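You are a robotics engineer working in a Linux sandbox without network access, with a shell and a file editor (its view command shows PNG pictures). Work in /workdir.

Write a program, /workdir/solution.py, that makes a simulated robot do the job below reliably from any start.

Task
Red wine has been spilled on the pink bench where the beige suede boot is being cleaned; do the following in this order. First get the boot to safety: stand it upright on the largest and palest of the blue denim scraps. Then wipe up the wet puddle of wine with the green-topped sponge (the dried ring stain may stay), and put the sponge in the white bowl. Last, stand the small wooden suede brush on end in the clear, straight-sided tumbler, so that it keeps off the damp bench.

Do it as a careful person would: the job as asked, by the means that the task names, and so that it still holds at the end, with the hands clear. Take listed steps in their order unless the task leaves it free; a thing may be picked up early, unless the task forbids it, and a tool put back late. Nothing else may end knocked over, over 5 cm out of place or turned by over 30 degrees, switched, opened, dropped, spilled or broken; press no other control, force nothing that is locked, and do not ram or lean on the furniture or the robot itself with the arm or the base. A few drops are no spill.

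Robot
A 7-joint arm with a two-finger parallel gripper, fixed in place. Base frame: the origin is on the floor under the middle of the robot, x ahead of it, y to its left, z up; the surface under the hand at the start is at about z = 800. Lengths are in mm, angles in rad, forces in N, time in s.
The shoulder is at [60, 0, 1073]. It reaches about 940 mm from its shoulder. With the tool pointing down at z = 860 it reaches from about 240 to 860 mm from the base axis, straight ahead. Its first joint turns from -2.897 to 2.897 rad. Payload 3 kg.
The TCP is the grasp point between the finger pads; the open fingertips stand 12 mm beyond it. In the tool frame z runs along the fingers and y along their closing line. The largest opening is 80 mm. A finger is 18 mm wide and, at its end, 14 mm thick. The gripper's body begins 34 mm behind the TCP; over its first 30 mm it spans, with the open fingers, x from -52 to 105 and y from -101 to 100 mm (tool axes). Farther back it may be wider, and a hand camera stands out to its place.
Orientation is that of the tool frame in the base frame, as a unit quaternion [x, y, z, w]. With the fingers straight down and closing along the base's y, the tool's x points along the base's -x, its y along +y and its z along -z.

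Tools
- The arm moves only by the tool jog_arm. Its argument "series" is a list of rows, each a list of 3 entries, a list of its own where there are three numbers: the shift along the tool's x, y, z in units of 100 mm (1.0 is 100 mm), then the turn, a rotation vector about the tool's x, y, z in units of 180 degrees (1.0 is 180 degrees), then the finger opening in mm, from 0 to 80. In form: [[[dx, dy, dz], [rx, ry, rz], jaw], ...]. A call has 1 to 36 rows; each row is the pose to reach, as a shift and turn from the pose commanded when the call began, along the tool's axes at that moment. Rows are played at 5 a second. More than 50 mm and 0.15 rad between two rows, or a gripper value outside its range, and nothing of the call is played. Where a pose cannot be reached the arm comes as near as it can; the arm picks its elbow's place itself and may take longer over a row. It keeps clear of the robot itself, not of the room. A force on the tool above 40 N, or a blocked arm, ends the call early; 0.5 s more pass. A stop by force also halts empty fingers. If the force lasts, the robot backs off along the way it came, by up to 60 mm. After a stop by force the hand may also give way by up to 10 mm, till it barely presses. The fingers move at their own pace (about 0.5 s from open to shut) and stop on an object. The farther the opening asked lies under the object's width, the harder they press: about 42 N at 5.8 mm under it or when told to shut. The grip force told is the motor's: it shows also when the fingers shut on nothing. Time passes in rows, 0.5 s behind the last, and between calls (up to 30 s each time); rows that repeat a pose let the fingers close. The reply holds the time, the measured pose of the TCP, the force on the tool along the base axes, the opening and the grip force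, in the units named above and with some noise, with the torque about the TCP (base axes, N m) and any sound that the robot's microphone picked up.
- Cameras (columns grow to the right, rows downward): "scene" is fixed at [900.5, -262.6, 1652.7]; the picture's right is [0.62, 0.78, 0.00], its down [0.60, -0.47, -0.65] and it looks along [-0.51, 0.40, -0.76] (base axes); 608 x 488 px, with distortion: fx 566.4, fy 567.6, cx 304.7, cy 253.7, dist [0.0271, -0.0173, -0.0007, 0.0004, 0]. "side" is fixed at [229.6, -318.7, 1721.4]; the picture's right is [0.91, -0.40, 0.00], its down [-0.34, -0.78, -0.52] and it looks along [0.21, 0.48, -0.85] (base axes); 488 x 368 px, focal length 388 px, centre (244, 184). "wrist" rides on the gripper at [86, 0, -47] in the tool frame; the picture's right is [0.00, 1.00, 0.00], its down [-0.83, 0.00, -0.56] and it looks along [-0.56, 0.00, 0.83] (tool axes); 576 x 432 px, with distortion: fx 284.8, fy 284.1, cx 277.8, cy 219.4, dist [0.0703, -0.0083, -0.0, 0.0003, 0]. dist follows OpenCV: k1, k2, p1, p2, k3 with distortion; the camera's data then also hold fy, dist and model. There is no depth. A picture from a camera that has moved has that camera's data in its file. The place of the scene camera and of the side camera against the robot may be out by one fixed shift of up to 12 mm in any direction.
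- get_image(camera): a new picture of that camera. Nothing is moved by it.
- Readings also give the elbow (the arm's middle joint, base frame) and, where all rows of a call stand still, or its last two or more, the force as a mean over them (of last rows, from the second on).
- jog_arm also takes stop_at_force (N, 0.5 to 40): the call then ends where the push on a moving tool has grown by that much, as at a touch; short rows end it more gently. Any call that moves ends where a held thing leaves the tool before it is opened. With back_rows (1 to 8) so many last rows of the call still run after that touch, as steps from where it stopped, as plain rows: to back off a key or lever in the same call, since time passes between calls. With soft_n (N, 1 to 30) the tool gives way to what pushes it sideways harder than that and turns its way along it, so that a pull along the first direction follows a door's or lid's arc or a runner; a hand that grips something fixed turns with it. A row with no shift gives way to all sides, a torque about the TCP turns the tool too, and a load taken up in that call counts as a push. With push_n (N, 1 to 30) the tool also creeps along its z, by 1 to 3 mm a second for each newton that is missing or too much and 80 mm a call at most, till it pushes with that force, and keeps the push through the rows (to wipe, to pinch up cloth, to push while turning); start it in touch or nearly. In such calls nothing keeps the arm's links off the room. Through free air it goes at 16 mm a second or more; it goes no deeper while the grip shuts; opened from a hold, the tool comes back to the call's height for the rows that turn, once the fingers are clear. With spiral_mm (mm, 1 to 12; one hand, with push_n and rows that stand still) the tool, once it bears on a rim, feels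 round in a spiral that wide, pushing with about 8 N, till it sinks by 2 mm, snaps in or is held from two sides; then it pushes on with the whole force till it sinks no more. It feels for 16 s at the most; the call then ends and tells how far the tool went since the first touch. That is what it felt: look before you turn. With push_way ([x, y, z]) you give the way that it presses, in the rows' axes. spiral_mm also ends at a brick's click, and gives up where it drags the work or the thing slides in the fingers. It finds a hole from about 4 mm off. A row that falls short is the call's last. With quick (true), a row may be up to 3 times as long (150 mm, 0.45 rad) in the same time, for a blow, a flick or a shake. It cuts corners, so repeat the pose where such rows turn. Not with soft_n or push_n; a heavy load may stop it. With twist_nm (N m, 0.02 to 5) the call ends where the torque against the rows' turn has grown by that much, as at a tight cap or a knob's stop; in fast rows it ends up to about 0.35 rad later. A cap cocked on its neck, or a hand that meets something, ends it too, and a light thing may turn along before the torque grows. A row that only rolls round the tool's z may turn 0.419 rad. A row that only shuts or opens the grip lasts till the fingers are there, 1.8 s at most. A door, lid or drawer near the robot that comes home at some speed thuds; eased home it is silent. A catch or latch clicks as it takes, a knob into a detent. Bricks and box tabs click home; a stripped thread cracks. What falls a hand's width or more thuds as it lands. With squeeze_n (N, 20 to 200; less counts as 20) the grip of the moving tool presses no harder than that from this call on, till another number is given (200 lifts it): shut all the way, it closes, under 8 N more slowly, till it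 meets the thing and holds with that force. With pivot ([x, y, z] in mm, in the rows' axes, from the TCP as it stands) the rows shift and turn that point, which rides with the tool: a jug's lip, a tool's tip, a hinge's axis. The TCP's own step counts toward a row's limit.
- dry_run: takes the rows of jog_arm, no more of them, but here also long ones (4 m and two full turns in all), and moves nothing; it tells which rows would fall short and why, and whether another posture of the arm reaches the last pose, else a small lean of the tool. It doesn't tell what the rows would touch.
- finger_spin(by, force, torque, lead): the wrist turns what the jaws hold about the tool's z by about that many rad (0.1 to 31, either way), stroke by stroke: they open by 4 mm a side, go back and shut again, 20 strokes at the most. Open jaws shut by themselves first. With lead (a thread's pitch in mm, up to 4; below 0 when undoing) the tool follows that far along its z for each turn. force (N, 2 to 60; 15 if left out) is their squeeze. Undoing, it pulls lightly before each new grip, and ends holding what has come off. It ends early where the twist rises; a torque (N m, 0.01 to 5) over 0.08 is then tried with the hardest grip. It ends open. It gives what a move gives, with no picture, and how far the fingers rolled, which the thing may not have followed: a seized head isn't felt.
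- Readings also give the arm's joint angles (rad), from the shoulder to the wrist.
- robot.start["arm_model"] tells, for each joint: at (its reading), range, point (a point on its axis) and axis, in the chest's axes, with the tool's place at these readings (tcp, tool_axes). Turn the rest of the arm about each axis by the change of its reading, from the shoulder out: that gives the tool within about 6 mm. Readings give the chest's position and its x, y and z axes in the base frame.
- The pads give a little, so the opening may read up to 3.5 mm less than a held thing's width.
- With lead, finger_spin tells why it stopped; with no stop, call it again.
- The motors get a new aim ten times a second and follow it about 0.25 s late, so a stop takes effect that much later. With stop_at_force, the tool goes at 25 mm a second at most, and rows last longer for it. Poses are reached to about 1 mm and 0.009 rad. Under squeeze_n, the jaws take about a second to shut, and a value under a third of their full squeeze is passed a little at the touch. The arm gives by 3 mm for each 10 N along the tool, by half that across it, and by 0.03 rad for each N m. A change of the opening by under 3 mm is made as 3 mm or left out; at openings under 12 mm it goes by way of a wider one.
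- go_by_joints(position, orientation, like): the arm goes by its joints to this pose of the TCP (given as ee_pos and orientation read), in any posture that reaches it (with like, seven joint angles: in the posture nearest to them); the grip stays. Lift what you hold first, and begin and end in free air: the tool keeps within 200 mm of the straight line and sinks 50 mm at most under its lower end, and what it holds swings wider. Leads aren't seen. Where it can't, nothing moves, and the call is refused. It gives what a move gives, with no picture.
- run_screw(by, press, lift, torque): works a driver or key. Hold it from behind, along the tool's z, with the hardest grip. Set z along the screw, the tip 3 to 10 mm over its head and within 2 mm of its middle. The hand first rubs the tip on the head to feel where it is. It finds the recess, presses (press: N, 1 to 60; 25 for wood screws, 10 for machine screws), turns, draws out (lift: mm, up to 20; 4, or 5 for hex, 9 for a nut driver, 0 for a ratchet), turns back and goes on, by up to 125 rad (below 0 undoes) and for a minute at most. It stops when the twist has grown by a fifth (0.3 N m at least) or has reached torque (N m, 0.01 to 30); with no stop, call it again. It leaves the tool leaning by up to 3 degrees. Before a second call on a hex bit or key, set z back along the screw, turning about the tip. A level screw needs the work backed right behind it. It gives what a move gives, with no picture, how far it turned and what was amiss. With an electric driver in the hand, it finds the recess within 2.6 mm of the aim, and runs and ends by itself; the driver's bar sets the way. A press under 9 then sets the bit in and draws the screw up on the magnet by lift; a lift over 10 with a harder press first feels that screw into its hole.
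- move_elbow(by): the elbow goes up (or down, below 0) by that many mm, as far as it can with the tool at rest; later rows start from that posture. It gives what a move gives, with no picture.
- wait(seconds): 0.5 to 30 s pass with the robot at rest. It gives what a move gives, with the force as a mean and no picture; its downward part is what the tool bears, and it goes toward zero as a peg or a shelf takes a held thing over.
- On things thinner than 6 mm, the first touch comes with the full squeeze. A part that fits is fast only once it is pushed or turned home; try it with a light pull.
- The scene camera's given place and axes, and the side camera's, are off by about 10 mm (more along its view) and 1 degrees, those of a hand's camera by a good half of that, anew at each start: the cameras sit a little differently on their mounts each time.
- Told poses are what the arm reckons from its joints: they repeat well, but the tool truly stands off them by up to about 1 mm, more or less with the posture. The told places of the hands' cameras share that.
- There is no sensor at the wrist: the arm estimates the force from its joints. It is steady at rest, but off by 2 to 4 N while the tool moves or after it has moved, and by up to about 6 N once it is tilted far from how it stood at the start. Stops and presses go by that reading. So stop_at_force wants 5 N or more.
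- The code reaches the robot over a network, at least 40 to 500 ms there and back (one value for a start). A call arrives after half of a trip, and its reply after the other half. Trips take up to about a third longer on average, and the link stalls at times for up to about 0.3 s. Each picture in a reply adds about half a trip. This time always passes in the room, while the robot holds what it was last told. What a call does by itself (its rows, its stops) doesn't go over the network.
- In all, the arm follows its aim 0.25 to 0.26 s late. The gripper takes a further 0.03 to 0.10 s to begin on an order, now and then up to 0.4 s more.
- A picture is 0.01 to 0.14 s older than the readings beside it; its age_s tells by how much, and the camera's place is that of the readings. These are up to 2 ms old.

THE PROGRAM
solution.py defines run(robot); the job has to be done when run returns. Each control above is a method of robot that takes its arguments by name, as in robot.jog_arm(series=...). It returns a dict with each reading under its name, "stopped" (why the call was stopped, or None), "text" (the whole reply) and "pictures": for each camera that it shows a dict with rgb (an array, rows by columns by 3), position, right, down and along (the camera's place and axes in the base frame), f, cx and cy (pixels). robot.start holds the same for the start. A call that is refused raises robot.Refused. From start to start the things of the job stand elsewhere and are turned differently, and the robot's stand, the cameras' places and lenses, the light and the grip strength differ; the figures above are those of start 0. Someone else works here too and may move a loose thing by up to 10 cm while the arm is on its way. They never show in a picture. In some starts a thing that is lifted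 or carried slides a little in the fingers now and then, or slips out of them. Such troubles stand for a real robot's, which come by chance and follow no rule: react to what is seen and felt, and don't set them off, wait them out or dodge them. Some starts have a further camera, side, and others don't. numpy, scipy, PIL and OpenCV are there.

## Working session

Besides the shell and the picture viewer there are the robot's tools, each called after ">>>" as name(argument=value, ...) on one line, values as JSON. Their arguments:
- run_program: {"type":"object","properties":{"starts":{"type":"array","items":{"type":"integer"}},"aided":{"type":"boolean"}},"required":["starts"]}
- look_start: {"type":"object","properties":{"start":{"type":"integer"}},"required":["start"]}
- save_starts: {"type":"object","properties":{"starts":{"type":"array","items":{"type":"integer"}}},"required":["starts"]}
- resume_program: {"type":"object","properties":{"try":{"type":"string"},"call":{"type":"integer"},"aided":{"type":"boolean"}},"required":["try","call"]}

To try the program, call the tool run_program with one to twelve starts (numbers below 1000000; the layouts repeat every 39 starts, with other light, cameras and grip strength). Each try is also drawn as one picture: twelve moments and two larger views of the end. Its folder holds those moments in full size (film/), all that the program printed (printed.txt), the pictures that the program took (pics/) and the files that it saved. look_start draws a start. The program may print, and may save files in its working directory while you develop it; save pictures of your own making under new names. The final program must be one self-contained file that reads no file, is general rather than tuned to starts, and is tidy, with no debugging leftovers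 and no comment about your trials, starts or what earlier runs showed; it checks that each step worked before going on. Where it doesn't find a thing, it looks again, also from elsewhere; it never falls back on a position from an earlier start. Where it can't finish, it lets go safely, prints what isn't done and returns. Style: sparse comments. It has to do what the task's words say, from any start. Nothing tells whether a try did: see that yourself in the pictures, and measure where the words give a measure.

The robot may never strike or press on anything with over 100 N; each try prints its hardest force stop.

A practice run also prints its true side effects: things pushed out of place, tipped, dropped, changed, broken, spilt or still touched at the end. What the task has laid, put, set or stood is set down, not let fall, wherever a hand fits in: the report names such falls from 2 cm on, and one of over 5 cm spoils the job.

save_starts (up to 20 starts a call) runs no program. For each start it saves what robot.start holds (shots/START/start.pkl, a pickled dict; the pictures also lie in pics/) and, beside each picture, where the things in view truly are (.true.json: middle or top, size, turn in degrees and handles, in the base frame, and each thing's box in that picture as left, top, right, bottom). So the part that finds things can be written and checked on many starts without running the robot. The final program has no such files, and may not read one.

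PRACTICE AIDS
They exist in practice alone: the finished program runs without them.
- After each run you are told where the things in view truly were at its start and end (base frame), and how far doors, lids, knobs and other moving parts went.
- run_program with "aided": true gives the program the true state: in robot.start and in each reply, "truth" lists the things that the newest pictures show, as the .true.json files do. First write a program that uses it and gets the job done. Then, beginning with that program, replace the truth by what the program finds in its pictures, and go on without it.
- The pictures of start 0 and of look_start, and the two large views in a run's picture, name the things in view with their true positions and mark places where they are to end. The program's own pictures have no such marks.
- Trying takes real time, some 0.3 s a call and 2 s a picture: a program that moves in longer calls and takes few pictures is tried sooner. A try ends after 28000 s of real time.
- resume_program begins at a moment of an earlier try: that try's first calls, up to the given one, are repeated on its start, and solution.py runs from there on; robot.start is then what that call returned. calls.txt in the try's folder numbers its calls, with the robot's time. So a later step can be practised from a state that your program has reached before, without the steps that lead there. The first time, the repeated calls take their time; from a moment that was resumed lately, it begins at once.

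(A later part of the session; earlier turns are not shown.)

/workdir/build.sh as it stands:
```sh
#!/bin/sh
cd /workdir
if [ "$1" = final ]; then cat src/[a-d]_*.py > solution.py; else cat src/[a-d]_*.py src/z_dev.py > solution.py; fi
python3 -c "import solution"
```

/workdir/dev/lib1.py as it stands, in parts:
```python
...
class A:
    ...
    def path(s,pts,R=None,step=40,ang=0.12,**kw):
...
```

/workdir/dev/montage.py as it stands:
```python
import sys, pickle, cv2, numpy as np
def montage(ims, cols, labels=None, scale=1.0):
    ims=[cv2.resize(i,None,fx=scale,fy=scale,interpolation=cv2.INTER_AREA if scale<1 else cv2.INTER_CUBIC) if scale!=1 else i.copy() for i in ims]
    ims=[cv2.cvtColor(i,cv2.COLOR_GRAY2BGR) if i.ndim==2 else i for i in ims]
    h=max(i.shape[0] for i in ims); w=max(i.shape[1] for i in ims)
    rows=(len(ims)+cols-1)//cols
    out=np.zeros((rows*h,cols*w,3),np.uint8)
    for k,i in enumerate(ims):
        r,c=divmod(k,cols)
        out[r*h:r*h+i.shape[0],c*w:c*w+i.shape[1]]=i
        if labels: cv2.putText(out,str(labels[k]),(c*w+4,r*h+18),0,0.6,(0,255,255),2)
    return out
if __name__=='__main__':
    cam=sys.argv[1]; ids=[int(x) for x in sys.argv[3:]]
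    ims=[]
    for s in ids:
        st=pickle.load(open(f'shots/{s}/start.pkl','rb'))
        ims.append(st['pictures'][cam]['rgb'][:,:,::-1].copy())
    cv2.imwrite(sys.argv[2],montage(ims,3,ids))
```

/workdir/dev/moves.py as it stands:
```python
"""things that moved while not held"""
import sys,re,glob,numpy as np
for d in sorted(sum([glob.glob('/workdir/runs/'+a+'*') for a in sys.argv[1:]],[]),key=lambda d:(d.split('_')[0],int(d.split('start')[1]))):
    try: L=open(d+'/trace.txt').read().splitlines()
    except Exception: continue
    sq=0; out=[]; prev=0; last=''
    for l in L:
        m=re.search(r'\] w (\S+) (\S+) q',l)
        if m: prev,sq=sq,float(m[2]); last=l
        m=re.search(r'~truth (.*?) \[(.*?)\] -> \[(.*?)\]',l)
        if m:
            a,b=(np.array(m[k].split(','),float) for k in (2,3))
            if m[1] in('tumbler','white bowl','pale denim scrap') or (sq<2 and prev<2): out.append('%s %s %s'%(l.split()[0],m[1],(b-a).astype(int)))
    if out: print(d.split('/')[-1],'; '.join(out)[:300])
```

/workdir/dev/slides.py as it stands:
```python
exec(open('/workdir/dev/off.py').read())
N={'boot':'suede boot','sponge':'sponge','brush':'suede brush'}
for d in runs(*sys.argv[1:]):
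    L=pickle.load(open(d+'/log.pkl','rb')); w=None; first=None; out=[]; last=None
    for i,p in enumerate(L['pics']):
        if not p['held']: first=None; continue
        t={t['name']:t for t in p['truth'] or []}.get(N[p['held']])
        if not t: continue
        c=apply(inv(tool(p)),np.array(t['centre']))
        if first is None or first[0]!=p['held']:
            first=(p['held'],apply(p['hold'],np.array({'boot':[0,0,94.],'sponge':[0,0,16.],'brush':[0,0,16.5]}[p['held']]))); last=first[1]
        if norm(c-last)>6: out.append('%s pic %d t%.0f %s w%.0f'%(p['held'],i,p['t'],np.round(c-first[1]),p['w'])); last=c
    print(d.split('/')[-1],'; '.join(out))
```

>>> run_program(starts=[87,243,282,82,271,310,236,238,244,250,253,257], aided=true)

```text
start 87: the program ran to its end; ended at 240 s after 104 calls; force stops 0; side effects: none; picture: runs/022_start87/film.png
truly, at the start (base frame, mm): suede boot middle [441.0, -506.0, 894.0], turned 24.0 degrees; pale denim scrap middle [633.0, -275.0, 801.0], its own corners [[510.0, -275.0, 801.0], [656.0, -392.0, 802.0], [751.0, -278.0, 801.0], [605.0, -161.0, 801.0]], 100% lying open; sponge middle [708.0, -174.0, 816.0]; white bowl middle [639.0, 106.0, 831.0], turned -46.0 degrees; suede brush middle [164.0, -484.0, 816.0], turned -112.0 degrees; tumbler middle [303.0, -319.0, 855.0], turned 148.0 degrees
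truly, at the end (base frame, mm): suede boot middle [634.0, -286.0, 895.0], turned -8.0 degrees; pale denim scrap middle [634.0, -276.0, 801.0], its own corners [[511.0, -276.0, 801.0], [657.0, -393.0, 802.0], [752.0, -278.0, 801.0], [605.0, -162.0, 801.0]], 100% lying open; sponge middle [641.0, 108.0, 833.0]; white bowl middle [639.0, 106.0, 831.0], turned -46.0 degrees; suede brush middle [303.0, -318.0, 869.0], turned -104.0 degrees; tumbler middle [303.0, -319.0, 855.0], turned 148.0 degrees
truly, parts that move: small spray bottle trigger turns from 0 (shut) to 20 (open) degrees: -0 at the start, -0 to -0 on the way, -0 at the end

start 243: the program ran to its end; ended at 205 s after 104 calls; force stops 0; side effects: none; picture: runs/022_start243/film.png
truly, at the start (base frame, mm): suede boot middle [441.0, -506.0, 894.0], turned 24.0 degrees; pale denim scrap middle [633.0, -275.0, 801.0], its own corners [[510.0, -275.0, 801.0], [655.0, -392.0, 802.0], [751.0, -279.0, 801.0], [605.0, -161.0, 801.0]], 100% lying open; sponge middle [708.0, -175.0, 816.0]; white bowl middle [639.0, 106.0, 831.0], turned -46.0 degrees; suede brush middle [164.0, -484.0, 816.0], turned -112.0 degrees; tumbler middle [303.0, -320.0, 855.0], turned 148.0 degrees
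truly, at the end (base frame, mm): suede boot middle [631.0, -285.0, 895.0], turned -8.0 degrees; pale denim scrap middle [633.0, -275.0, 801.0], its own corners [[510.0, -275.0, 801.0], [655.0, -392.0, 802.0], [751.0, -279.0, 801.0], [605.0, -161.0, 801.0]], 100% lying open; sponge middle [642.0, 106.0, 834.0]; white bowl middle [639.0, 106.0, 831.0], turned -46.0 degrees; suede brush middle [304.0, -313.0, 869.0], turned -105.0 degrees; tumbler middle [303.0, -320.0, 855.0], turned 148.0 degrees
truly, parts that move: small spray bottle trigger turns from 0 (shut) to 20 (open) degrees: -0 at the start, -0 to -0 on the way, -0 at the end

start 282: the program ran to its end; ended at 196 s after 110 calls; force stops 0; side effects: none; picture: runs/022_start282/film.png
truly, at the start (base frame, mm): suede boot middle [441.0, -506.0, 894.0], turned 24.0 degrees; pale denim scrap middle [633.0, -275.0, 801.0], its own corners [[510.0, -275.0, 801.0], [656.0, -392.0, 802.0], [751.0, -278.0, 801.0], [605.0, -161.0, 801.0]], 100% lying open; sponge middle [708.0, -174.0, 816.0]; white bowl middle [639.0, 106.0, 831.0], turned -46.0 degrees; suede brush middle [164.0, -484.0, 816.0], turned -112.0 degrees; tumbler middle [303.0, -319.0, 855.0], turned 148.0 degrees
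truly, at the end (base frame, mm): suede boot middle [631.0, -285.0, 895.0], turned -7.0 degrees; pale denim scrap middle [633.0, -275.0, 801.0], its own corners [[510.0, -274.0, 801.0], [656.0, -392.0, 802.0], [751.0, -279.0, 801.0], [606.0, -161.0, 801.0]], 100% lying open; sponge middle [642.0, 107.0, 833.0]; white bowl middle [639.0, 106.0, 831.0], turned -46.0 degrees; suede brush middle [303.0, -319.0, 869.0], turned -122.0 degrees; tumbler middle [302.0, -319.0, 855.0], turned 148.0 degrees
truly, parts that move: small spray bottle trigger turns from 0 (shut) to 20 (open) degrees: -0 at the start, -0 to -0 on the way, -0 at the end

start 82: the program ran to its end; ended at 171 s after 99 calls; force stops 0; side effects: none; picture: runs/022_start82/film.png
truly, at the start (base frame, mm): suede boot middle [696.0, 23.0, 894.0], turned 24.0 degrees; pale denim scrap middle [692.0, 303.0, 801.0], its own corners [[605.0, 216.0, 801.0], [791.0, 236.0, 802.0], [778.0, 384.0, 801.0], [592.0, 364.0, 801.0]], 100% lying open; sponge middle [353.0, 253.0, 816.0]; white bowl middle [407.0, 520.0, 831.0], turned 99.0 degrees; suede brush middle [463.0, -259.0, 816.0], turned 112.0 degrees; tumbler middle [353.0, -81.0, 855.0], turned 100.0 degrees
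truly, at the end (base frame, mm): suede boot middle [693.0, 303.0, 895.0], turned 51.0 degrees; pale denim scrap middle [693.0, 304.0, 801.0], its own corners [[606.0, 218.0, 801.0], [792.0, 237.0, 802.0], [779.0, 385.0, 801.0], [593.0, 366.0, 801.0]], 100% lying open; sponge middle [408.0, 520.0, 833.0]; white bowl middle [407.0, 520.0, 831.0], turned 99.0 degrees; suede brush middle [352.0, -81.0, 869.0], turned 135.0 degrees; tumbler middle [353.0, -81.0, 855.0], turned 100.0 degrees
truly, parts that move: small spray bottle trigger turns from 0 (shut) to 20 (open) degrees: -0 at the start, -0 to -0 on the way, -0 at the end; shoe care drawer slides from 0 (shut) to 340 (open) mm: 0 at the start, 0 to 0 on the way, 0 at the end; craft drawer slides from 0 (shut) to 340 (open) mm: 0 at the start, 0 to 0 on the way, 0 at the end

start 271: the program ran to its end; ended at 188 s after 103 calls; force stops 0; side effects: none; picture: runs/022_start271/film.png
truly, at the start (base frame, mm): suede boot middle [586.0, -105.0, 894.0], turned -35.0 degrees; pale denim scrap middle [642.0, 203.0, 801.0], its own corners [[555.0, 116.0, 801.0], [741.0, 136.0, 802.0], [728.0, 284.0, 801.0], [542.0, 264.0, 801.0]], 100% lying open; sponge middle [391.0, 184.0, 816.0]; white bowl middle [318.0, 357.0, 831.0], turned 111.0 degrees; suede brush middle [436.0, -350.0, 816.0], turned 154.0 degrees; tumbler middle [383.0, -73.0, 855.0], turned -49.0 degrees
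truly, at the end (base frame, mm): suede boot middle [642.0, 204.0, 895.0], turned -40.0 degrees; pale denim scrap middle [642.0, 203.0, 801.0], its own corners [[555.0, 117.0, 801.0], [741.0, 136.0, 802.0], [728.0, 284.0, 801.0], [542.0, 265.0, 801.0]], 100% lying open; sponge middle [319.0, 356.0, 833.0]; white bowl middle [318.0, 357.0, 831.0], turned 111.0 degrees; suede brush middle [383.0, -72.0, 869.0], turned -120.0 degrees; tumbler middle [383.0, -73.0, 855.0], turned -49.0 degrees
truly, parts that move: small spray bottle trigger turns from 0 (shut) to 20 (open) degrees: -0 at the start, -0 to -0 on the way, -0 at the end

start 310: the program ran to its end; ended at 232 s after 150 calls; force stops 0; side effects: none; picture: runs/022_start310/film.png
truly, at the start (base frame, mm): suede boot middle [586.0, -105.0, 894.0], turned -35.0 degrees; pale denim scrap middle [642.0, 203.0, 801.0], its own corners [[555.0, 116.0, 801.0], [741.0, 136.0, 802.0], [728.0, 284.0, 801.0], [542.0, 264.0, 801.0]], 100% lying open; sponge middle [391.0, 184.0, 816.0]; white bowl middle [318.0, 357.0, 831.0], turned 111.0 degrees; suede brush middle [436.0, -350.0, 816.0], turned 154.0 degrees; tumbler middle [383.0, -73.0, 855.0], turned -49.0 degrees
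truly, at the end (base frame, mm): suede boot middle [642.0, 204.0, 895.0], turned -39.0 degrees; pale denim scrap middle [643.0, 203.0, 801.0], its own corners [[557.0, 116.0, 801.0], [742.0, 136.0, 802.0], [729.0, 284.0, 801.0], [543.0, 264.0, 801.0]], 100% lying open; sponge middle [319.0, 356.0, 833.0]; white bowl middle [318.0, 357.0, 831.0], turned 111.0 degrees; suede brush middle [380.0, -75.0, 869.0], turned 158.0 degrees; tumbler middle [383.0, -73.0, 855.0], turned -49.0 degrees
truly, parts that move: small spray bottle trigger turns from 0 (shut) to 20 (open) degrees: -0 at the start, -0 to -0 on the way, -0 at the end; shoe care drawer slides from 0 (shut) to 340 (open) mm: 0 at the start, 0 to 0 on the way, 0 at the end; craft drawer slides from 0 (shut) to 340 (open) mm: 0 at the start, 0 to 0 on the way, 0 at the end

start 236: the program ran to its end; ended at 161 s after 97 calls; force stops 0; side effects: none; picture: runs/022_start236/film.png
truly, at the start (base frame, mm): suede boot middle [413.0, 519.0, 894.0], turned -147.0 degrees; pale denim scrap middle [311.0, 668.0, 801.0], its own corners [[311.0, 546.0, 801.0], [428.0, 691.0, 802.0], [314.0, 786.0, 801.0], [196.0, 641.0, 801.0]], 100% lying open; sponge middle [95.0, 484.0, 816.0]; white bowl middle [134.0, 783.0, 831.0], turned -146.0 degrees; suede brush middle [457.0, 123.0, 816.0], turned -176.0 degrees; tumbler middle [474.0, 276.0, 855.0], turned -167.0 degrees
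truly, at the end (base frame, mm): suede boot middle [311.0, 670.0, 895.0], turned -174.0 degrees; pale denim scrap middle [311.0, 668.0, 801.0], its own corners [[311.0, 546.0, 801.0], [428.0, 691.0, 802.0], [314.0, 786.0, 801.0], [197.0, 640.0, 801.0]], 100% lying open; sponge middle [134.0, 785.0, 833.0]; white bowl middle [134.0, 783.0, 831.0], turned -147.0 degrees; suede brush middle [478.0, 280.0, 869.0], turned -121.0 degrees; tumbler middle [474.0, 276.0, 855.0], turned -167.0 degrees
truly, parts that move: small spray bottle trigger turns from 0 (shut) to 20 (open) degrees: -0 at the start, -0 to -0 on the way, -0 at the end

start 238: the program ran to its end; ended at 167 s after 101 calls; force stops 0; side effects: none; picture: runs/022_start238/film.png
truly, at the start (base frame, mm): suede boot middle [696.0, 23.0, 894.0], turned 24.0 degrees; pale denim scrap middle [692.0, 303.0, 801.0], its own corners [[605.0, 216.0, 801.0], [791.0, 236.0, 802.0], [778.0, 384.0, 801.0], [592.0, 364.0, 801.0]], 100% lying open; sponge middle [353.0, 253.0, 816.0]; white bowl middle [407.0, 520.0, 831.0], turned 99.0 degrees; suede brush middle [463.0, -259.0, 816.0], turned 112.0 degrees; tumbler middle [353.0, -81.0, 855.0], turned 100.0 degrees
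truly, at the end (base frame, mm): suede boot middle [689.0, 302.0, 895.0], turned 37.0 degrees; pale denim scrap middle [696.0, 306.0, 801.0], its own corners [[610.0, 218.0, 801.0], [796.0, 240.0, 802.0], [781.0, 387.0, 801.0], [595.0, 366.0, 801.0]], 100% lying open; sponge middle [406.0, 521.0, 833.0]; white bowl middle [407.0, 520.0, 831.0], turned 99.0 degrees; suede brush middle [347.0, -80.0, 869.0], turned 140.0 degrees; tumbler middle [353.0, -81.0, 855.0], turned 100.0 degrees
truly, parts that move: shoe care drawer slides from 0 (shut) to 340 (open) mm: 0 at the start, 0 to 0 on the way, 0 at the end; craft drawer slides from 0 (shut) to 340 (open) mm: 0 at the start, 0 to 0 on the way, 0 at the end

start 244: the program ran to its end; ended at 189 s after 102 calls; force stops 0; side effects: none; picture: runs/022_start244/film.png
truly, at the start (base frame, mm): suede boot middle [791.0, 187.0, 894.0], turned 46.0 degrees; pale denim scrap middle [664.0, 456.0, 801.0], its own corners [[664.0, 333.0, 801.0], [781.0, 479.0, 802.0], [668.0, 574.0, 801.0], [550.0, 428.0, 801.0]], 100% lying open; sponge middle [544.0, 330.0, 816.0]; white bowl middle [375.0, 484.0, 831.0], turned 120.0 degrees; suede brush middle [802.0, -178.0, 816.0], turned -58.0 degrees; tumbler middle [624.0, -10.0, 855.0], turned 25.0 degrees
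truly, at the end (base frame, mm): suede boot middle [666.0, 460.0, 895.0], turned -81.0 degrees; pale denim scrap middle [667.0, 452.0, 801.0], its own corners [[666.0, 329.0, 801.0], [785.0, 473.0, 802.0], [672.0, 570.0, 801.0], [553.0, 425.0, 801.0]], 100% lying open; sponge middle [376.0, 484.0, 833.0]; white bowl middle [375.0, 484.0, 831.0], turned 120.0 degrees; suede brush middle [623.0, -4.0, 869.0], turned -90.0 degrees; tumbler middle [624.0, -10.0, 855.0], turned 25.0 degrees
truly, parts that move: shoe care drawer slides from 0 (shut) to 340 (open) mm: 0 at the start, 0 to 0 on the way, 0 at the end; small spray bottle trigger turns from 0 (shut) to 20 (open) degrees: -0 at the start, -0 to -0 on the way, -0 at the end; craft drawer slides from 0 (shut) to 340 (open) mm: 0 at the start, 0 to 0 on the way, 0 at the end

start 250: the program ran to its end; ended at 165 s after 98 calls; force stops 0; side effects: none; picture: runs/022_start250/film.png
truly, at the start (base frame, mm): suede boot middle [565.0, 381.0, 894.0], turned -174.0 degrees; pale denim scrap middle [275.0, 633.0, 801.0], its own corners [[275.0, 510.0, 801.0], [392.0, 655.0, 802.0], [279.0, 750.0, 801.0], [161.0, 605.0, 801.0]], 100% lying open; sponge middle [74.0, 408.0, 816.0]; white bowl middle [2.0, 651.0, 831.0], turned -134.0 degrees; suede brush middle [434.0, 261.0, 816.0], turned 120.0 degrees; tumbler middle [421.0, 16.0, 855.0], turned -115.0 degrees
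truly, at the end (base frame, mm): suede boot middle [275.0, 632.0, 895.0], turned -173.0 degrees; pale denim scrap middle [275.0, 633.0, 801.0], its own corners [[275.0, 510.0, 801.0], [393.0, 656.0, 802.0], [279.0, 751.0, 801.0], [161.0, 605.0, 801.0]], 100% lying open; sponge middle [1.0, 652.0, 833.0]; white bowl middle [2.0, 651.0, 831.0], turned -134.0 degrees; suede brush middle [417.0, 22.0, 869.0], turned 94.0 degrees; tumbler middle [421.0, 16.0, 855.0], turned -115.0 degrees
truly, parts that move: small spray bottle trigger turns from 0 (shut) to 20 (open) degrees: -0 at the start, -0 to -0 on the way, -0 at the end; shoe care drawer slides from 0 (shut) to 340 (open) mm: 0 at the start, 0 to 0 on the way, 0 at the end; craft drawer slides from 0 (shut) to 340 (open) mm: 0 at the start, 0 to 0 on the way, 0 at the end

start 253: the program ran to its end; ended at 217 s after 101 calls; force stops 0; side effects: none; picture: runs/022_start253/film.png
truly, at the start (base frame, mm): suede boot middle [691.0, -53.0, 894.0], turned -166.0 degrees; pale denim scrap middle [692.0, 253.0, 801.0], its own corners [[605.0, 166.0, 801.0], [791.0, 186.0, 802.0], [778.0, 334.0, 801.0], [592.0, 314.0, 801.0]], 100% lying open; sponge middle [560.0, 107.0, 816.0]; white bowl middle [446.0, 490.0, 831.0], turned -69.0 degrees; suede brush middle [436.0, -351.0, 816.0], turned -172.0 degrees; tumbler middle [336.0, -43.0, 855.0], turned 37.0 degrees
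truly, at the end (base frame, mm): suede boot middle [692.0, 253.0, 895.0], turned 140.0 degrees; pale denim scrap middle [692.0, 253.0, 801.0], its own corners [[606.0, 166.0, 801.0], [791.0, 186.0, 802.0], [778.0, 334.0, 801.0], [592.0, 314.0, 801.0]], 100% lying open; sponge middle [447.0, 490.0, 833.0]; white bowl middle [446.0, 490.0, 831.0], turned -69.0 degrees; suede brush middle [335.0, -43.0, 869.0], turned 150.0 degrees; tumbler middle [336.0, -43.0, 855.0], turned 37.0 degrees
truly, parts that move: small spray bottle trigger turns from 0 (shut) to 20 (open) degrees: -0 at the start, -0 to -0 on the way, -0 at the end; shoe care drawer slides from 0 (shut) to 340 (open) mm: 0 at the start, 0 to 0 on the way, 0 at the end; craft drawer slides from 0 (shut) to 340 (open) mm: 0 at the start, 0 to 0 on the way, 0 at the end

start 257: the program ran to its end; ended at 180 s after 99 calls; force stops 0; side effects: none; picture: runs/022_start257/film.png
truly, at the start (base frame, mm): suede boot middle [683.0, 212.0, 894.0], turned -148.0 degrees; pale denim scrap middle [593.0, 527.0, 801.0], its own corners [[593.0, 404.0, 801.0], [711.0, 549.0, 802.0], [597.0, 644.0, 801.0], [479.0, 499.0, 801.0]], 100% lying open; sponge middle [418.0, 309.0, 816.0]; white bowl middle [256.0, 499.0, 831.0], turned -24.0 degrees; suede brush middle [595.0, 54.0, 816.0], turned -36.0 degrees; tumbler middle [704.0, -25.0, 855.0], turned -178.0 degrees
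truly, at the end (base frame, mm): suede boot middle [594.0, 528.0, 895.0], turned -178.0 degrees; pale denim scrap middle [593.0, 528.0, 801.0], its own corners [[594.0, 405.0, 801.0], [710.0, 551.0, 802.0], [595.0, 645.0, 801.0], [479.0, 499.0, 801.0]], 100% lying open; sponge middle [256.0, 500.0, 833.0]; white bowl middle [256.0, 499.0, 831.0], turned -24.0 degrees; suede brush middle [710.0, -23.0, 869.0], turned -166.0 degrees; tumbler middle [704.0, -25.0, 855.0], turned -178.0 degrees
truly, parts that move: shoe care drawer slides from 0 (shut) to 340 (open) mm: 0 at the start, 0 to 0 on the way, 0 at the end; small spray bottle trigger turns from 0 (shut) to 20 (open) degrees: -0 at the start, -0 to -0 on the way, -0 at the end
```

```bash
cd /workdir && python3 dev/sum.py 022 | cut -c1-130 | awk '/^==/{n=0} n++<10'; python3 dev/moves.py 022 | cut -c1-140; python3 dev/slides.py 022 2>&1 | cut -c1-140 | head; cat runs/022_start87/printed.txt | head -5; ls runs/022_start87; head -5 runs/022_start87/calls.txt | cut -c1-200
```

```text
== 022_start82 layout 4  170.9 
== 022_start87 layout 9  240.2 
   76.1 spot sponge False <705.3 -169.7 800.0 0.0 0.0 130.3> err [-2.7  4.3] yaw  m 0.12
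   76.1 watch sponge inf
   112.8 look_for_wine 85 cpu 3.1
== 022_start236 layout 2  161.3 
== 022_start238 layout 4  167.1 
   38.3 lower 15.11
== 022_start243 layout 9  205.1 
   59.0 spot sponge True <693.6 -169.3 800.0 0.0 0.0 130.4> err [-14.4   5.7] yaw  m 0.78
   63.4    choose 720 evals 106 cost 8.68 strain 5.68 0 90 False
   92.8 look_for_wine 113 cpu 2.9
== 022_start244 layout 10  188.5 
   44.1 check_hold boot off [ 1.  2. -9.] tilt 2 w 13.60
   48.7 lower 18.80
   125.9 watch brush 63.79
== 022_start250 layout 16  165.1 
== 022_start253 layout 19  216.7 
   172.0 carry cpu 28.2
== 022_start257 layout 23  179.9 
   43.4 lower 13.42
== 022_start271 layout 37  187.9 
   91.2 look_for_wine 8
   125.8    choose 36 evals 21 cost 8.71 strain 8.40 <-49.0 0.0 20.0 178.0 -0.0 26.9> 0
== 022_start282 layout 9  195.5 
   56.3 spot sponge False <709.8 -167.9 800.0 0.0 0.0 129.5> err [1.8 6.1] yaw  m 0.29
   56.3 watch sponge inf
   59.1    choose 720 evals 89 cost 8.64 strain 5.47 0 90 False
   88.7 look_for_wine 65 cpu 3.6
   141.8 watch brush 55.14
   143.5 watch brush 33.50
== 022_start310 layout 37  231.5 
   32.6 !! stand_boot Trouble stopped in row 3: the held thing left the tool; the commanded pose is now the measured one
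   48.3 boot_stands False
   130.9 !! reach_over NoWay there is no clear way for the arm
   137.7 watch brush 56.77
   139.3 watch brush 35.12
   146.5 !! stand_brush NoWay there is no clear way for the arm
   170.9 brush_in_tumbler False
022_start244 125.9 suede brush [ 41 -40   0]; 125.9 suede brush [ 6 -6  0]
022_start282 141.8 suede brush [-55  -9   0]; 143.5 suede brush [-30  -5   0]
022_start310 137.7 suede brush [41 38  0]; 139.3 suede brush [25 23  0]
022_start82 
022_start87 
022_start236 
022_start238 
022_start243 sponge pic 15 t93 [-6. -1.  1.] w34
022_start244 
022_start250 
022_start253 
022_start257 
022_start271 
calls.txt
film
film.png
log.pkl
pics
printed.txt
solution.py
trace.txt
1 4.2 s go_by_joints
2 4.6 s get_image
3 7.1 s go_by_joints
4 7.5 s get_image
5 10.1 s go_by_joints
```

```bash
cd /workdir && awk '$1>=128 && $1<=185' runs/022_start253/trace.txt | grep -v "pic " | cut -c1-170 | head -24; grep -h "choose" runs/02[012]*/trace.txt | awk '{print $NF}' | sort -n | tail -8 | tr '\n' ' '
```

```text
 163.3   #74 jog 35 [ 341 -241  955] h-13 t13 F [-0.5, 2.6, 0.0] w 40.00 35.90 q [-1.  -0.2  0.3  2.6 -0.   1.  -0.4] 
 163.3       ~truth suede brush [436.0, -350.0, 842.0] -> [301.0, -232.0, 930.0] yaw -14.00 tilt 28
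 170.9   #75 jog 34 [ 295 -124 1051] h145 t13 F [-1.1, 0.3, -1.4] w 40.00 35.80 q [-0.2 -0.8 -0.2  2.8 -0.1  1.4 -2.9] 
 170.9       ~truth suede brush [301.0, -232.0, 930.0] -> [316.0, -139.0, 1010.0] yaw 145.00 tilt 54
 172.0   #76 jog 2 [ 293 -121 1054] h150 t14 F [-1.6, -0.2, -0.4] w 40.00 36.40 q [-0.2 -0.8 -0.3  2.7 -0.1  1.4 -2.9] 
 172.0 check_hold brush off [-1. -1.  1.] tilt 56 w 40.00 <24.2 -0.5 47.3 168.5 -0.2 63.2> cpu 1.3
 172.0 carry cpu 28.2
 172.0 spot tumbler True <334.5 -42.5 800.0 0.0 0.0 0.0> err [-1.5  0.5] yaw  m 1.47 cpu 0.0
 172.0 watch tumbler 1.00 cpu 0.1
 176.5   #79 jog 9 [ 338  -45 1047] h150 t49 F [0.6, 1.8, -1.1] w 40.00 36.10 q [-0.  -0.2 -0.2  2.4  0.1  1.8 -2.9] 
 176.5       ~truth suede brush [315.0, -134.0, 1012.0] -> [335.0, -43.0, 998.0] yaw -13.00 tilt 90
 176.5 check_hold brush off [-0. -0.  1.] tilt 90 w 40.00 <24.2 -0.5 47.3 168.5 -0.2 63.2> cpu 1.1
 179.1   #81 jog 2 [ 336  -44 1032] h150 t49 F [-1.4, 2.2, -0.2] w 40.00 36.40 q [-0.  -0.2 -0.2  2.4  0.1  1.8 -2.9] 
 179.1       ~truth suede brush [335.0, -43.0, 998.0] -> [334.0, -43.0, 984.0] yaw -5.00 tilt 90
 182.4   #82 jog 13 stop_at_force=7 [337 -44 981] h149 t48 F [-0.1, 1.4, -0.2] w 40.00 36.50 q [-0.  -0.1 -0.2  2.5  0.2  1.6 -2.9] 
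 182.4       ~truth suede brush [334.0, -43.0, 984.0] -> [335.0, -43.0, 932.0] yaw 136.00 tilt 90
3.3 3.5 3.5 4.2 4.5 4.6 5.5 26.7 
```

```bash
cd /workdir && ./build.sh final && wc -l solution.py && grep -n -i "trace\|pickle\|truth\|open(\|print(" solution.py; tail -28 solution.py; python3 - <<'EOF'
import random
random.seed()
lay=list(range(39)); random.shuffle(lay)
nums=[39*random.randrange(30,25000)+l for l in lay]
print(nums[:12]); print(nums[12:24]); print(nums[24:36]); print(nums[36:])
EOF
```

```text
1347 solution.py
1345:            print(f"Not done ({trouble}): {'; '.join(undone)}.")
        if not self.brush.loose:
            self.brush.pose = self.tumbler.pose @ frame((0, 0, 68), (0, np.pi / 2, 0)) @ frame(-self.brush.body.centre)
        return not self.brush.loose


def run(robot):
    job = Job(robot)
    steps = [("the boot is not on the pale denim scrap", job.stand_boot, job.boot_stands),
             ("the wine is not wiped up", job.wipe, job.bench_dry),
             ("the sponge is not in the bowl", job.bowl_sponge, job.sponge_in_bowl),
             ("the brush is not in the tumbler", job.stand_brush, job.brush_in_tumbler)]
    undone = [step[0] for step in steps]
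    try:
        job.survey()
        for text, step, done in steps:
            job.achieve(step, done)
            undone.remove(text)
        for text, step, done in steps[:-1]:
            undone.append(text)
            if not done():
                job.achieve(step, done)
            undone.remove(text)
        job.go_aloft(job.lookout())
    except (Trouble, robot.Refused) as trouble:
        if undone:
            print(f"Not done ({trouble}): {'; '.join(undone)}.")
        with contextlib.suppress(Trouble, robot.Refused):
            job.let_go()
[599656, 264553, 88324, 662933, 200511, 418355, 138894, 932387, 535938, 552397, 606003, 908513]
[158285, 503558, 574262, 974341, 258605, 476022, 518553, 429826, 601413, 733600, 607645, 377252]
[535717, 353489, 473556, 460674, 643366, 695718, 190769, 712256, 671536, 135622, 248805, 741719]
[147879, 498813, 558283]
```

>>> run_program(starts=[599656,264553,88324,662933,200511,418355,138894,932387,535938,552397,606003,908513])

```text
start 599656: the program ran to its end; ended at 170 s after 99 calls; force stops 0; side effects: none; picture: runs/023_start599656/film.png
truly, at the start (base frame, mm): suede boot middle [507.0, 395.0, 894.0], turned 23.0 degrees; pale denim scrap middle [275.0, 704.0, 801.0], its own corners [[275.0, 581.0, 801.0], [392.0, 726.0, 802.0], [279.0, 821.0, 801.0], [161.0, 676.0, 801.0]], 100% lying open; sponge middle [70.0, 573.0, 816.0]; white bowl middle [16.0, 759.0, 831.0], turned 127.0 degrees; suede brush middle [443.0, 76.0, 816.0], turned 40.0 degrees; tumbler middle [258.0, 247.0, 855.0], turned 77.0 degrees
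truly, at the end (base frame, mm): suede boot middle [273.0, 704.0, 895.0], turned 6.0 degrees; pale denim scrap middle [275.0, 704.0, 801.0], its own corners [[275.0, 581.0, 801.0], [393.0, 726.0, 802.0], [279.0, 822.0, 801.0], [161.0, 676.0, 801.0]], 100% lying open; sponge middle [16.0, 760.0, 833.0]; white bowl middle [16.0, 759.0, 831.0], turned 127.0 degrees; suede brush middle [258.0, 246.0, 869.0], turned 165.0 degrees; tumbler middle [258.0, 247.0, 855.0], turned 77.0 degrees
truly, parts that move: shoe care drawer slides from 0 (shut) to 340 (open) mm: 0 at the start, 0 to 0 on the way, 0 at the end; small spray bottle trigger turns from 0 (shut) to 20 (open) degrees: -0 at the start, -0 to -0 on the way, -0 at the end; craft drawer slides from 0 (shut) to 340 (open) mm: 0 at the start, 0 to 0 on the way, 0 at the end

start 264553: the program ran to its end; ended at 164 s after 97 calls; force stops 0; side effects: none; picture: runs/023_start264553/film.png
truly, at the start (base frame, mm): suede boot middle [565.0, 381.0, 894.0], turned -174.0 degrees; pale denim scrap middle [275.0, 633.0, 801.0], its own corners [[275.0, 510.0, 801.0], [392.0, 655.0, 802.0], [279.0, 750.0, 801.0], [161.0, 605.0, 801.0]], 100% lying open; sponge middle [74.0, 408.0, 816.0]; white bowl middle [2.0, 651.0, 831.0], turned -134.0 degrees; suede brush middle [434.0, 261.0, 816.0], turned 120.0 degrees; tumbler middle [421.0, 16.0, 855.0], turned -115.0 degrees
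truly, at the end (base frame, mm): suede boot middle [277.0, 634.0, 895.0], turned -174.0 degrees; pale denim scrap middle [275.0, 634.0, 801.0], its own corners [[276.0, 511.0, 801.0], [392.0, 657.0, 802.0], [278.0, 751.0, 801.0], [161.0, 605.0, 801.0]], 100% lying open; sponge middle [2.0, 651.0, 833.0]; white bowl middle [2.0, 651.0, 831.0], turned -134.0 degrees; suede brush middle [417.0, 22.0, 869.0], turned 104.0 degrees; tumbler middle [421.0, 16.0, 855.0], turned -115.0 degrees
truly, parts that move: small spray bottle trigger turns from 0 (shut) to 20 (open) degrees: -0 at the start, -0 to -0 on the way, -0 at the end; shoe care drawer slides from 0 (shut) to 340 (open) mm: 0 at the start, 0 to 0 on the way, 0 at the end; craft drawer slides from 0 (shut) to 340 (open) mm: 0 at the start, 0 to 0 on the way, 0 at the end

start 88324: the program ran to its end; ended at 187 s after 97 calls; force stops 0; side effects: none; picture: runs/023_start88324/film.png
truly, at the start (base frame, mm): suede boot middle [547.0, -89.0, 894.0], turned -46.0 degrees; pale denim scrap middle [642.0, 253.0, 801.0], its own corners [[555.0, 166.0, 801.0], [741.0, 186.0, 802.0], [728.0, 334.0, 801.0], [542.0, 314.0, 801.0]], 100% lying open; sponge middle [349.0, 279.0, 816.0]; white bowl middle [582.0, 538.0, 831.0], turned 87.0 degrees; suede brush middle [336.0, -29.0, 816.0], turned -141.0 degrees; tumbler middle [320.0, -188.0, 855.0], turned -139.0 degrees
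truly, at the end (base frame, mm): suede boot middle [642.0, 254.0, 895.0], turned -40.0 degrees; pale denim scrap middle [642.0, 253.0, 801.0], its own corners [[555.0, 166.0, 801.0], [741.0, 187.0, 802.0], [727.0, 334.0, 801.0], [541.0, 314.0, 801.0]], 100% lying open; sponge middle [582.0, 539.0, 833.0]; white bowl middle [582.0, 538.0, 831.0], turned 87.0 degrees; suede brush middle [324.0, -183.0, 869.0], turned -135.0 degrees; tumbler middle [320.0, -188.0, 855.0], turned -139.0 degrees
truly, parts that move: small spray bottle trigger turns from 0 (shut) to 20 (open) degrees: -0 at the start, -0 to -0 on the way, -0 at the end; shoe care drawer slides from 0 (shut) to 340 (open) mm: 0 at the start, 0 to 0 on the way, 0 at the end; craft drawer slides from 0 (shut) to 340 (open) mm: 0 at the start, 0 to 0 on the way, 0 at the end

start 662933: the program ran to its end; ended at 192 s after 104 calls; force stops 0; side effects: none; picture: runs/023_start662933/film.png
truly, at the start (base frame, mm): suede boot middle [571.0, -88.0, 894.0], turned -58.0 degrees; pale denim scrap middle [642.0, 253.0, 801.0], its own corners [[555.0, 166.0, 801.0], [741.0, 186.0, 802.0], [728.0, 334.0, 801.0], [542.0, 314.0, 801.0]], 100% lying open; sponge middle [304.0, 264.0, 816.0]; white bowl middle [439.0, 458.0, 831.0], turned 62.0 degrees; suede brush middle [353.0, -159.0, 816.0], turned 157.0 degrees; tumbler middle [330.0, -45.0, 855.0], turned 139.0 degrees
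truly, at the end (base frame, mm): suede boot middle [643.0, 253.0, 895.0], turned -40.0 degrees; pale denim scrap middle [644.0, 253.0, 801.0], its own corners [[557.0, 166.0, 801.0], [742.0, 186.0, 802.0], [729.0, 334.0, 801.0], [543.0, 314.0, 801.0]], 100% lying open; sponge middle [440.0, 457.0, 833.0]; white bowl middle [439.0, 458.0, 831.0], turned 62.0 degrees; suede brush middle [324.0, -43.0, 869.0], turned -40.0 degrees; tumbler middle [330.0, -45.0, 855.0], turned 139.0 degrees
truly, parts that move: small spray bottle trigger turns from 0 (shut) to 20 (open) degrees: -0 at the start, -0 to -0 on the way, -0 at the end

start 200511: the program ran to its end; ended at 179 s after 97 calls; force stops 0; side effects: none; picture: runs/023_start200511/film.png
truly, at the start (base frame, mm): suede boot middle [731.0, -3.0, 894.0], turned 52.0 degrees; pale denim scrap middle [692.0, 303.0, 801.0], its own corners [[605.0, 216.0, 801.0], [791.0, 236.0, 802.0], [778.0, 384.0, 801.0], [592.0, 364.0, 801.0]], 100% lying open; sponge middle [343.0, 194.0, 816.0]; white bowl middle [398.0, 569.0, 831.0], turned 117.0 degrees; suede brush middle [496.0, 28.0, 816.0], turned 131.0 degrees; tumbler middle [421.0, -186.0, 855.0], turned -159.0 degrees
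truly, at the end (base frame, mm): suede boot middle [691.0, 302.0, 895.0], turned 49.0 degrees; pale denim scrap middle [692.0, 303.0, 801.0], its own corners [[605.0, 216.0, 801.0], [791.0, 236.0, 802.0], [778.0, 384.0, 801.0], [592.0, 364.0, 801.0]], 100% lying open; sponge middle [400.0, 567.0, 834.0]; white bowl middle [398.0, 569.0, 831.0], turned 117.0 degrees; suede brush middle [425.0, -181.0, 869.0], turned -148.0 degrees; tumbler middle [421.0, -186.0, 855.0], turned -159.0 degrees
truly, parts that move: small spray bottle trigger turns from 0 (shut) to 20 (open) degrees: -0 at the start, -0 to -0 on the way, -0 at the end; shoe care drawer slides from 0 (shut) to 340 (open) mm: 0 at the start, 0 to 0 on the way, 0 at the end; craft drawer slides from 0 (shut) to 340 (open) mm: 0 at the start, 0 to 0 on the way, 0 at the end

start 418355: the program ran to its end; ended at 167 s after 100 calls; force stops 0; side effects: none; picture: runs/023_start418355/film.png
truly, at the start (base frame, mm): suede boot middle [413.0, 519.0, 894.0], turned -147.0 degrees; pale denim scrap middle [311.0, 668.0, 801.0], its own corners [[311.0, 546.0, 801.0], [428.0, 691.0, 802.0], [314.0, 786.0, 801.0], [196.0, 641.0, 801.0]], 100% lying open; sponge middle [95.0, 484.0, 816.0]; white bowl middle [134.0, 783.0, 831.0], turned -146.0 degrees; suede brush middle [457.0, 123.0, 816.0], turned -176.0 degrees; tumbler middle [474.0, 276.0, 855.0], turned -167.0 degrees
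truly, at the end (base frame, mm): suede boot middle [309.0, 669.0, 895.0], turned -173.0 degrees; pale denim scrap middle [310.0, 668.0, 801.0], its own corners [[310.0, 545.0, 801.0], [427.0, 691.0, 802.0], [313.0, 786.0, 801.0], [196.0, 640.0, 801.0]], 100% lying open; sponge middle [134.0, 785.0, 833.0]; white bowl middle [134.0, 783.0, 831.0], turned -146.0 degrees; suede brush middle [475.0, 282.0, 869.0], turned -121.0 degrees; tumbler middle [474.0, 276.0, 855.0], turned -167.0 degrees
truly, parts that move: small spray bottle trigger turns from 0 (shut) to 20 (open) degrees: -0 at the start, -0 to -0 on the way, -0 at the end

start 138894: the program ran to its end; ended at 268 s after 167 calls; force stops 0; side effects: none; picture: runs/023_start138894/film.png
truly, at the start (base frame, mm): suede boot middle [501.0, 348.0, 894.0], turned 79.0 degrees; pale denim scrap middle [311.0, 668.0, 801.0], its own corners [[311.0, 546.0, 801.0], [428.0, 691.0, 802.0], [314.0, 786.0, 801.0], [196.0, 641.0, 801.0]], 100% lying open; sponge middle [178.0, 552.0, 816.0]; white bowl middle [111.0, 762.0, 831.0], turned -151.0 degrees; suede brush middle [279.0, 225.0, 816.0], turned -4.0 degrees; tumbler middle [553.0, 139.0, 855.0], turned -41.0 degrees
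truly, at the end (base frame, mm): suede boot middle [308.0, 669.0, 895.0], turned -89.0 degrees; pale denim scrap middle [310.0, 668.0, 801.0], its own corners [[311.0, 545.0, 801.0], [427.0, 691.0, 802.0], [313.0, 785.0, 801.0], [196.0, 639.0, 801.0]], 100% lying open; sponge middle [111.0, 762.0, 833.0]; white bowl middle [111.0, 762.0, 831.0], turned -151.0 degrees; suede brush middle [558.0, 142.0, 869.0], turned 46.0 degrees; tumbler middle [553.0, 139.0, 855.0], turned -41.0 degrees
truly, parts that move: shoe care drawer slides from 0 (shut) to 340 (open) mm: 0 at the start, 0 to 0 on the way, 0 at the end

start 932387: the program ran to its end; ended at 190 s after 101 calls; force stops 0; side effects: none; picture: runs/023_start932387/film.png
truly, at the start (base frame, mm): suede boot middle [605.0, 451.0, 894.0], turned 27.0 degrees; pale denim scrap middle [311.0, 739.0, 801.0], its own corners [[311.0, 616.0, 801.0], [428.0, 762.0, 802.0], [314.0, 857.0, 801.0], [196.0, 711.0, 801.0]], 100% lying open; sponge middle [171.0, 567.0, 816.0]; white bowl middle [6.0, 778.0, 831.0], turned 54.0 degrees; suede brush middle [562.0, 185.0, 816.0], turned -90.0 degrees; tumbler middle [351.0, 501.0, 855.0], turned -57.0 degrees
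truly, at the end (base frame, mm): suede boot middle [309.0, 737.0, 895.0], turned 7.0 degrees; pale denim scrap middle [311.0, 739.0, 801.0], its own corners [[311.0, 616.0, 801.0], [428.0, 762.0, 802.0], [314.0, 857.0, 801.0], [197.0, 712.0, 801.0]], 100% lying open; sponge middle [5.0, 781.0, 834.0]; white bowl middle [6.0, 778.0, 831.0], turned 54.0 degrees; suede brush middle [353.0, 504.0, 869.0], turned 74.0 degrees; tumbler middle [351.0, 501.0, 855.0], turned -57.0 degrees
truly, parts that move: shoe care drawer slides from 0 (shut) to 340 (open) mm: 0 at the start, 0 to 0 on the way, 0 at the end; craft drawer slides from 0 (shut) to 340 (open) mm: 0 at the start, 0 to 0 on the way, 0 at the end; small spray bottle trigger turns from 0 (shut) to 20 (open) degrees: -0 at the start, -0 to -0 on the way, -0 at the end

start 535938: the program ran to its end; ended at 183 s after 100 calls; force stops 0; side effects: none; picture: runs/023_start535938/film.png
truly, at the start (base frame, mm): suede boot middle [676.0, -34.0, 894.0], turned -176.0 degrees; pale denim scrap middle [692.0, 303.0, 801.0], its own corners [[605.0, 216.0, 801.0], [791.0, 236.0, 802.0], [778.0, 384.0, 801.0], [592.0, 364.0, 801.0]], 100% lying open; sponge middle [456.0, 326.0, 816.0]; white bowl middle [381.0, 511.0, 831.0], turned 94.0 degrees; suede brush middle [382.0, -128.0, 816.0], turned 126.0 degrees; tumbler middle [349.0, -5.0, 855.0], turned 108.0 degrees
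truly, at the end (base frame, mm): suede boot middle [692.0, 305.0, 895.0], turned 142.0 degrees; pale denim scrap middle [692.0, 303.0, 801.0], its own corners [[606.0, 216.0, 801.0], [791.0, 236.0, 802.0], [778.0, 384.0, 801.0], [592.0, 364.0, 801.0]], 100% lying open; sponge middle [382.0, 511.0, 833.0]; white bowl middle [381.0, 511.0, 831.0], turned 94.0 degrees; suede brush middle [348.0, -5.0, 869.0], turned -60.0 degrees; tumbler middle [349.0, -5.0, 855.0], turned 108.0 degrees

start 552397: the program ran to its end; ended at 174 s after 103 calls; force stops 0; side effects: none; picture: runs/023_start552397/film.png
truly, at the start (base frame, mm): suede boot middle [675.0, -105.0, 894.0], turned -113.0 degrees; pale denim scrap middle [642.0, 203.0, 801.0], its own corners [[555.0, 116.0, 801.0], [741.0, 136.0, 802.0], [728.0, 284.0, 801.0], [542.0, 264.0, 801.0]], 100% lying open; sponge middle [304.0, 336.0, 816.0]; white bowl middle [499.0, 438.0, 831.0], turned -111.0 degrees; suede brush middle [506.0, -18.0, 816.0], turned -80.0 degrees; tumbler middle [495.0, -215.0, 855.0], turned -52.0 degrees
truly, at the end (base frame, mm): suede boot middle [643.0, 206.0, 895.0], turned -128.0 degrees; pale denim scrap middle [642.0, 203.0, 801.0], its own corners [[555.0, 116.0, 801.0], [740.0, 136.0, 802.0], [727.0, 284.0, 801.0], [541.0, 264.0, 801.0]], 100% lying open; sponge middle [499.0, 438.0, 833.0]; white bowl middle [499.0, 438.0, 831.0], turned -111.0 degrees; suede brush middle [496.0, -209.0, 869.0], turned -134.0 degrees; tumbler middle [495.0, -215.0, 855.0], turned -52.0 degrees
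truly, parts that move: small spray bottle trigger turns from 0 (shut) to 20 (open) degrees: -0 at the start, -0 to -0 on the way, -0 at the end

start 606003: the program ran to its end; ended at 163 s after 99 calls; force stops 0; side effects: none; picture: runs/023_start606003/film.png
truly, at the start (base frame, mm): suede boot middle [610.0, 497.0, 894.0], turned 118.0 degrees; pale denim scrap middle [381.0, 668.0, 801.0], its own corners [[381.0, 546.0, 801.0], [498.0, 691.0, 802.0], [385.0, 786.0, 801.0], [267.0, 641.0, 801.0]], 100% lying open; sponge middle [204.0, 572.0, 816.0]; white bowl middle [11.0, 636.0, 831.0], turned -155.0 degrees; suede brush middle [617.0, 60.0, 816.0], turned 105.0 degrees; tumbler middle [458.0, 110.0, 855.0], turned 62.0 degrees
truly, at the end (base frame, mm): suede boot middle [380.0, 666.0, 895.0], turned 100.0 degrees; pale denim scrap middle [380.0, 670.0, 801.0], its own corners [[379.0, 547.0, 801.0], [497.0, 691.0, 802.0], [385.0, 788.0, 801.0], [266.0, 643.0, 801.0]], 100% lying open; sponge middle [12.0, 636.0, 833.0]; white bowl middle [11.0, 636.0, 831.0], turned -155.0 degrees; suede brush middle [458.0, 111.0, 869.0], turned -105.0 degrees; tumbler middle [458.0, 110.0, 855.0], turned 62.0 degrees
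truly, parts that move: small spray bottle trigger turns from 0 (shut) to 20 (open) degrees: -0 at the start, -0 to -0 on the way, -0 at the end; shoe care drawer slides from 0 (shut) to 340 (open) mm: 0 at the start, 0 to 0 on the way, 0 at the end; craft drawer slides from 0 (shut) to 340 (open) mm: 0 at the start, 0 to 0 on the way, 0 at the end

start 908513: the program ran to its end; ended at 201 s after 120 calls; force stops 0; side effects: none; picture: runs/023_start908513/film.png
truly, at the start (base frame, mm): suede boot middle [638.0, -27.0, 894.0], turned 176.0 degrees; pale denim scrap middle [642.0, 303.0, 801.0], its own corners [[555.0, 216.0, 801.0], [741.0, 236.0, 802.0], [728.0, 384.0, 801.0], [542.0, 364.0, 801.0]], 100% lying open; sponge middle [390.0, 342.0, 816.0]; white bowl middle [465.0, 530.0, 831.0], turned 160.0 degrees; suede brush middle [382.0, -249.0, 816.0], turned 155.0 degrees; tumbler middle [301.0, -102.0, 855.0], turned 93.0 degrees
truly, at the end (base frame, mm): suede boot middle [638.0, 303.0, 895.0], turned -142.0 degrees; pale denim scrap middle [641.0, 303.0, 801.0], its own corners [[554.0, 216.0, 801.0], [740.0, 236.0, 802.0], [727.0, 384.0, 801.0], [541.0, 364.0, 801.0]], 100% lying open; sponge middle [466.0, 530.0, 833.0]; white bowl middle [465.0, 530.0, 831.0], turned 160.0 degrees; suede brush middle [303.0, -100.0, 869.0], turned -46.0 degrees; tumbler middle [301.0, -102.0, 855.0], turned 93.0 degrees
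truly, parts that move: small spray bottle trigger turns from 0 (shut) to 20 (open) degrees: -0 at the start, -0 to -0 on the way, -0 at the end
```

```bash
cd /workdir && ls runs/023_start138894/film runs/023_start138894/pics | head -30; for d in runs/023_*; do echo -n "$(basename $d) printed=$(wc -c < $d/printed.txt); "; done; echo; cat > dev/ends.py <<'EOF'
import sys,glob,cv2,numpy as np
sys.path.insert(0,'/workdir/dev')
from montage import montage
ds=sorted(glob.glob('/workdir/runs/%s_*'%sys.argv[1]))[int(sys.argv[2]):int(sys.argv[3])]
ims=[];lab=[]
for d in ds:
    f=sorted(glob.glob(d+'/film/*'))
    f=[x for x in f if x.endswith(('.png','.jpg'))]
    a=cv2.imread(d+'/film.png')
    first=a[0:200,35:285]; last=a[600:1000,70:570]
    ims+= [cv2.resize(first,(500,400),interpolation=cv2.INTER_CUBIC),last]; lab+=[d.split('start')[1]+' start','end']
cv2.imwrite('/workdir/view/m.png',montage(ims,4,lab,0.8))
EOF
python3 dev/ends.py 023 0 6; cp view/m.png view/e1.png; python3 dev/ends.py 023 6 12; cp view/m.png view/e2.png
```

```text
runs/023_start138894/film:
00_0s.png
01_18s.png
02_37s.png
03_59s.png
04_76s.png
05_97s.png
06_110s.png
07_137s.png
08_165s.png
09_197s.png
10_231s.png
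11_268s.png

runs/023_start138894/pics:
000_scene.json
000_scene.png
000_side.json
000_side.png
000_wrist.json
000_wrist.png
002_wrist.json
002_wrist.png
004_wrist.json
004_wrist.png
007_wrist.json
007_wrist.png
009_wrist.json
009_wrist.png
012_wrist.json
023_start138894 printed=0; 023_start200511 printed=0; 023_start264553 printed=0; 023_start418355 printed=0; 023_start535938 printed=0; 023_start552397 printed=0; 023_start599656 printed=0; 023_start606003 printed=0; 023_start662933 printed=0; 023_start88324 printed=0; 023_start908513 printed=0; 023_start932387 printed=0; 
```

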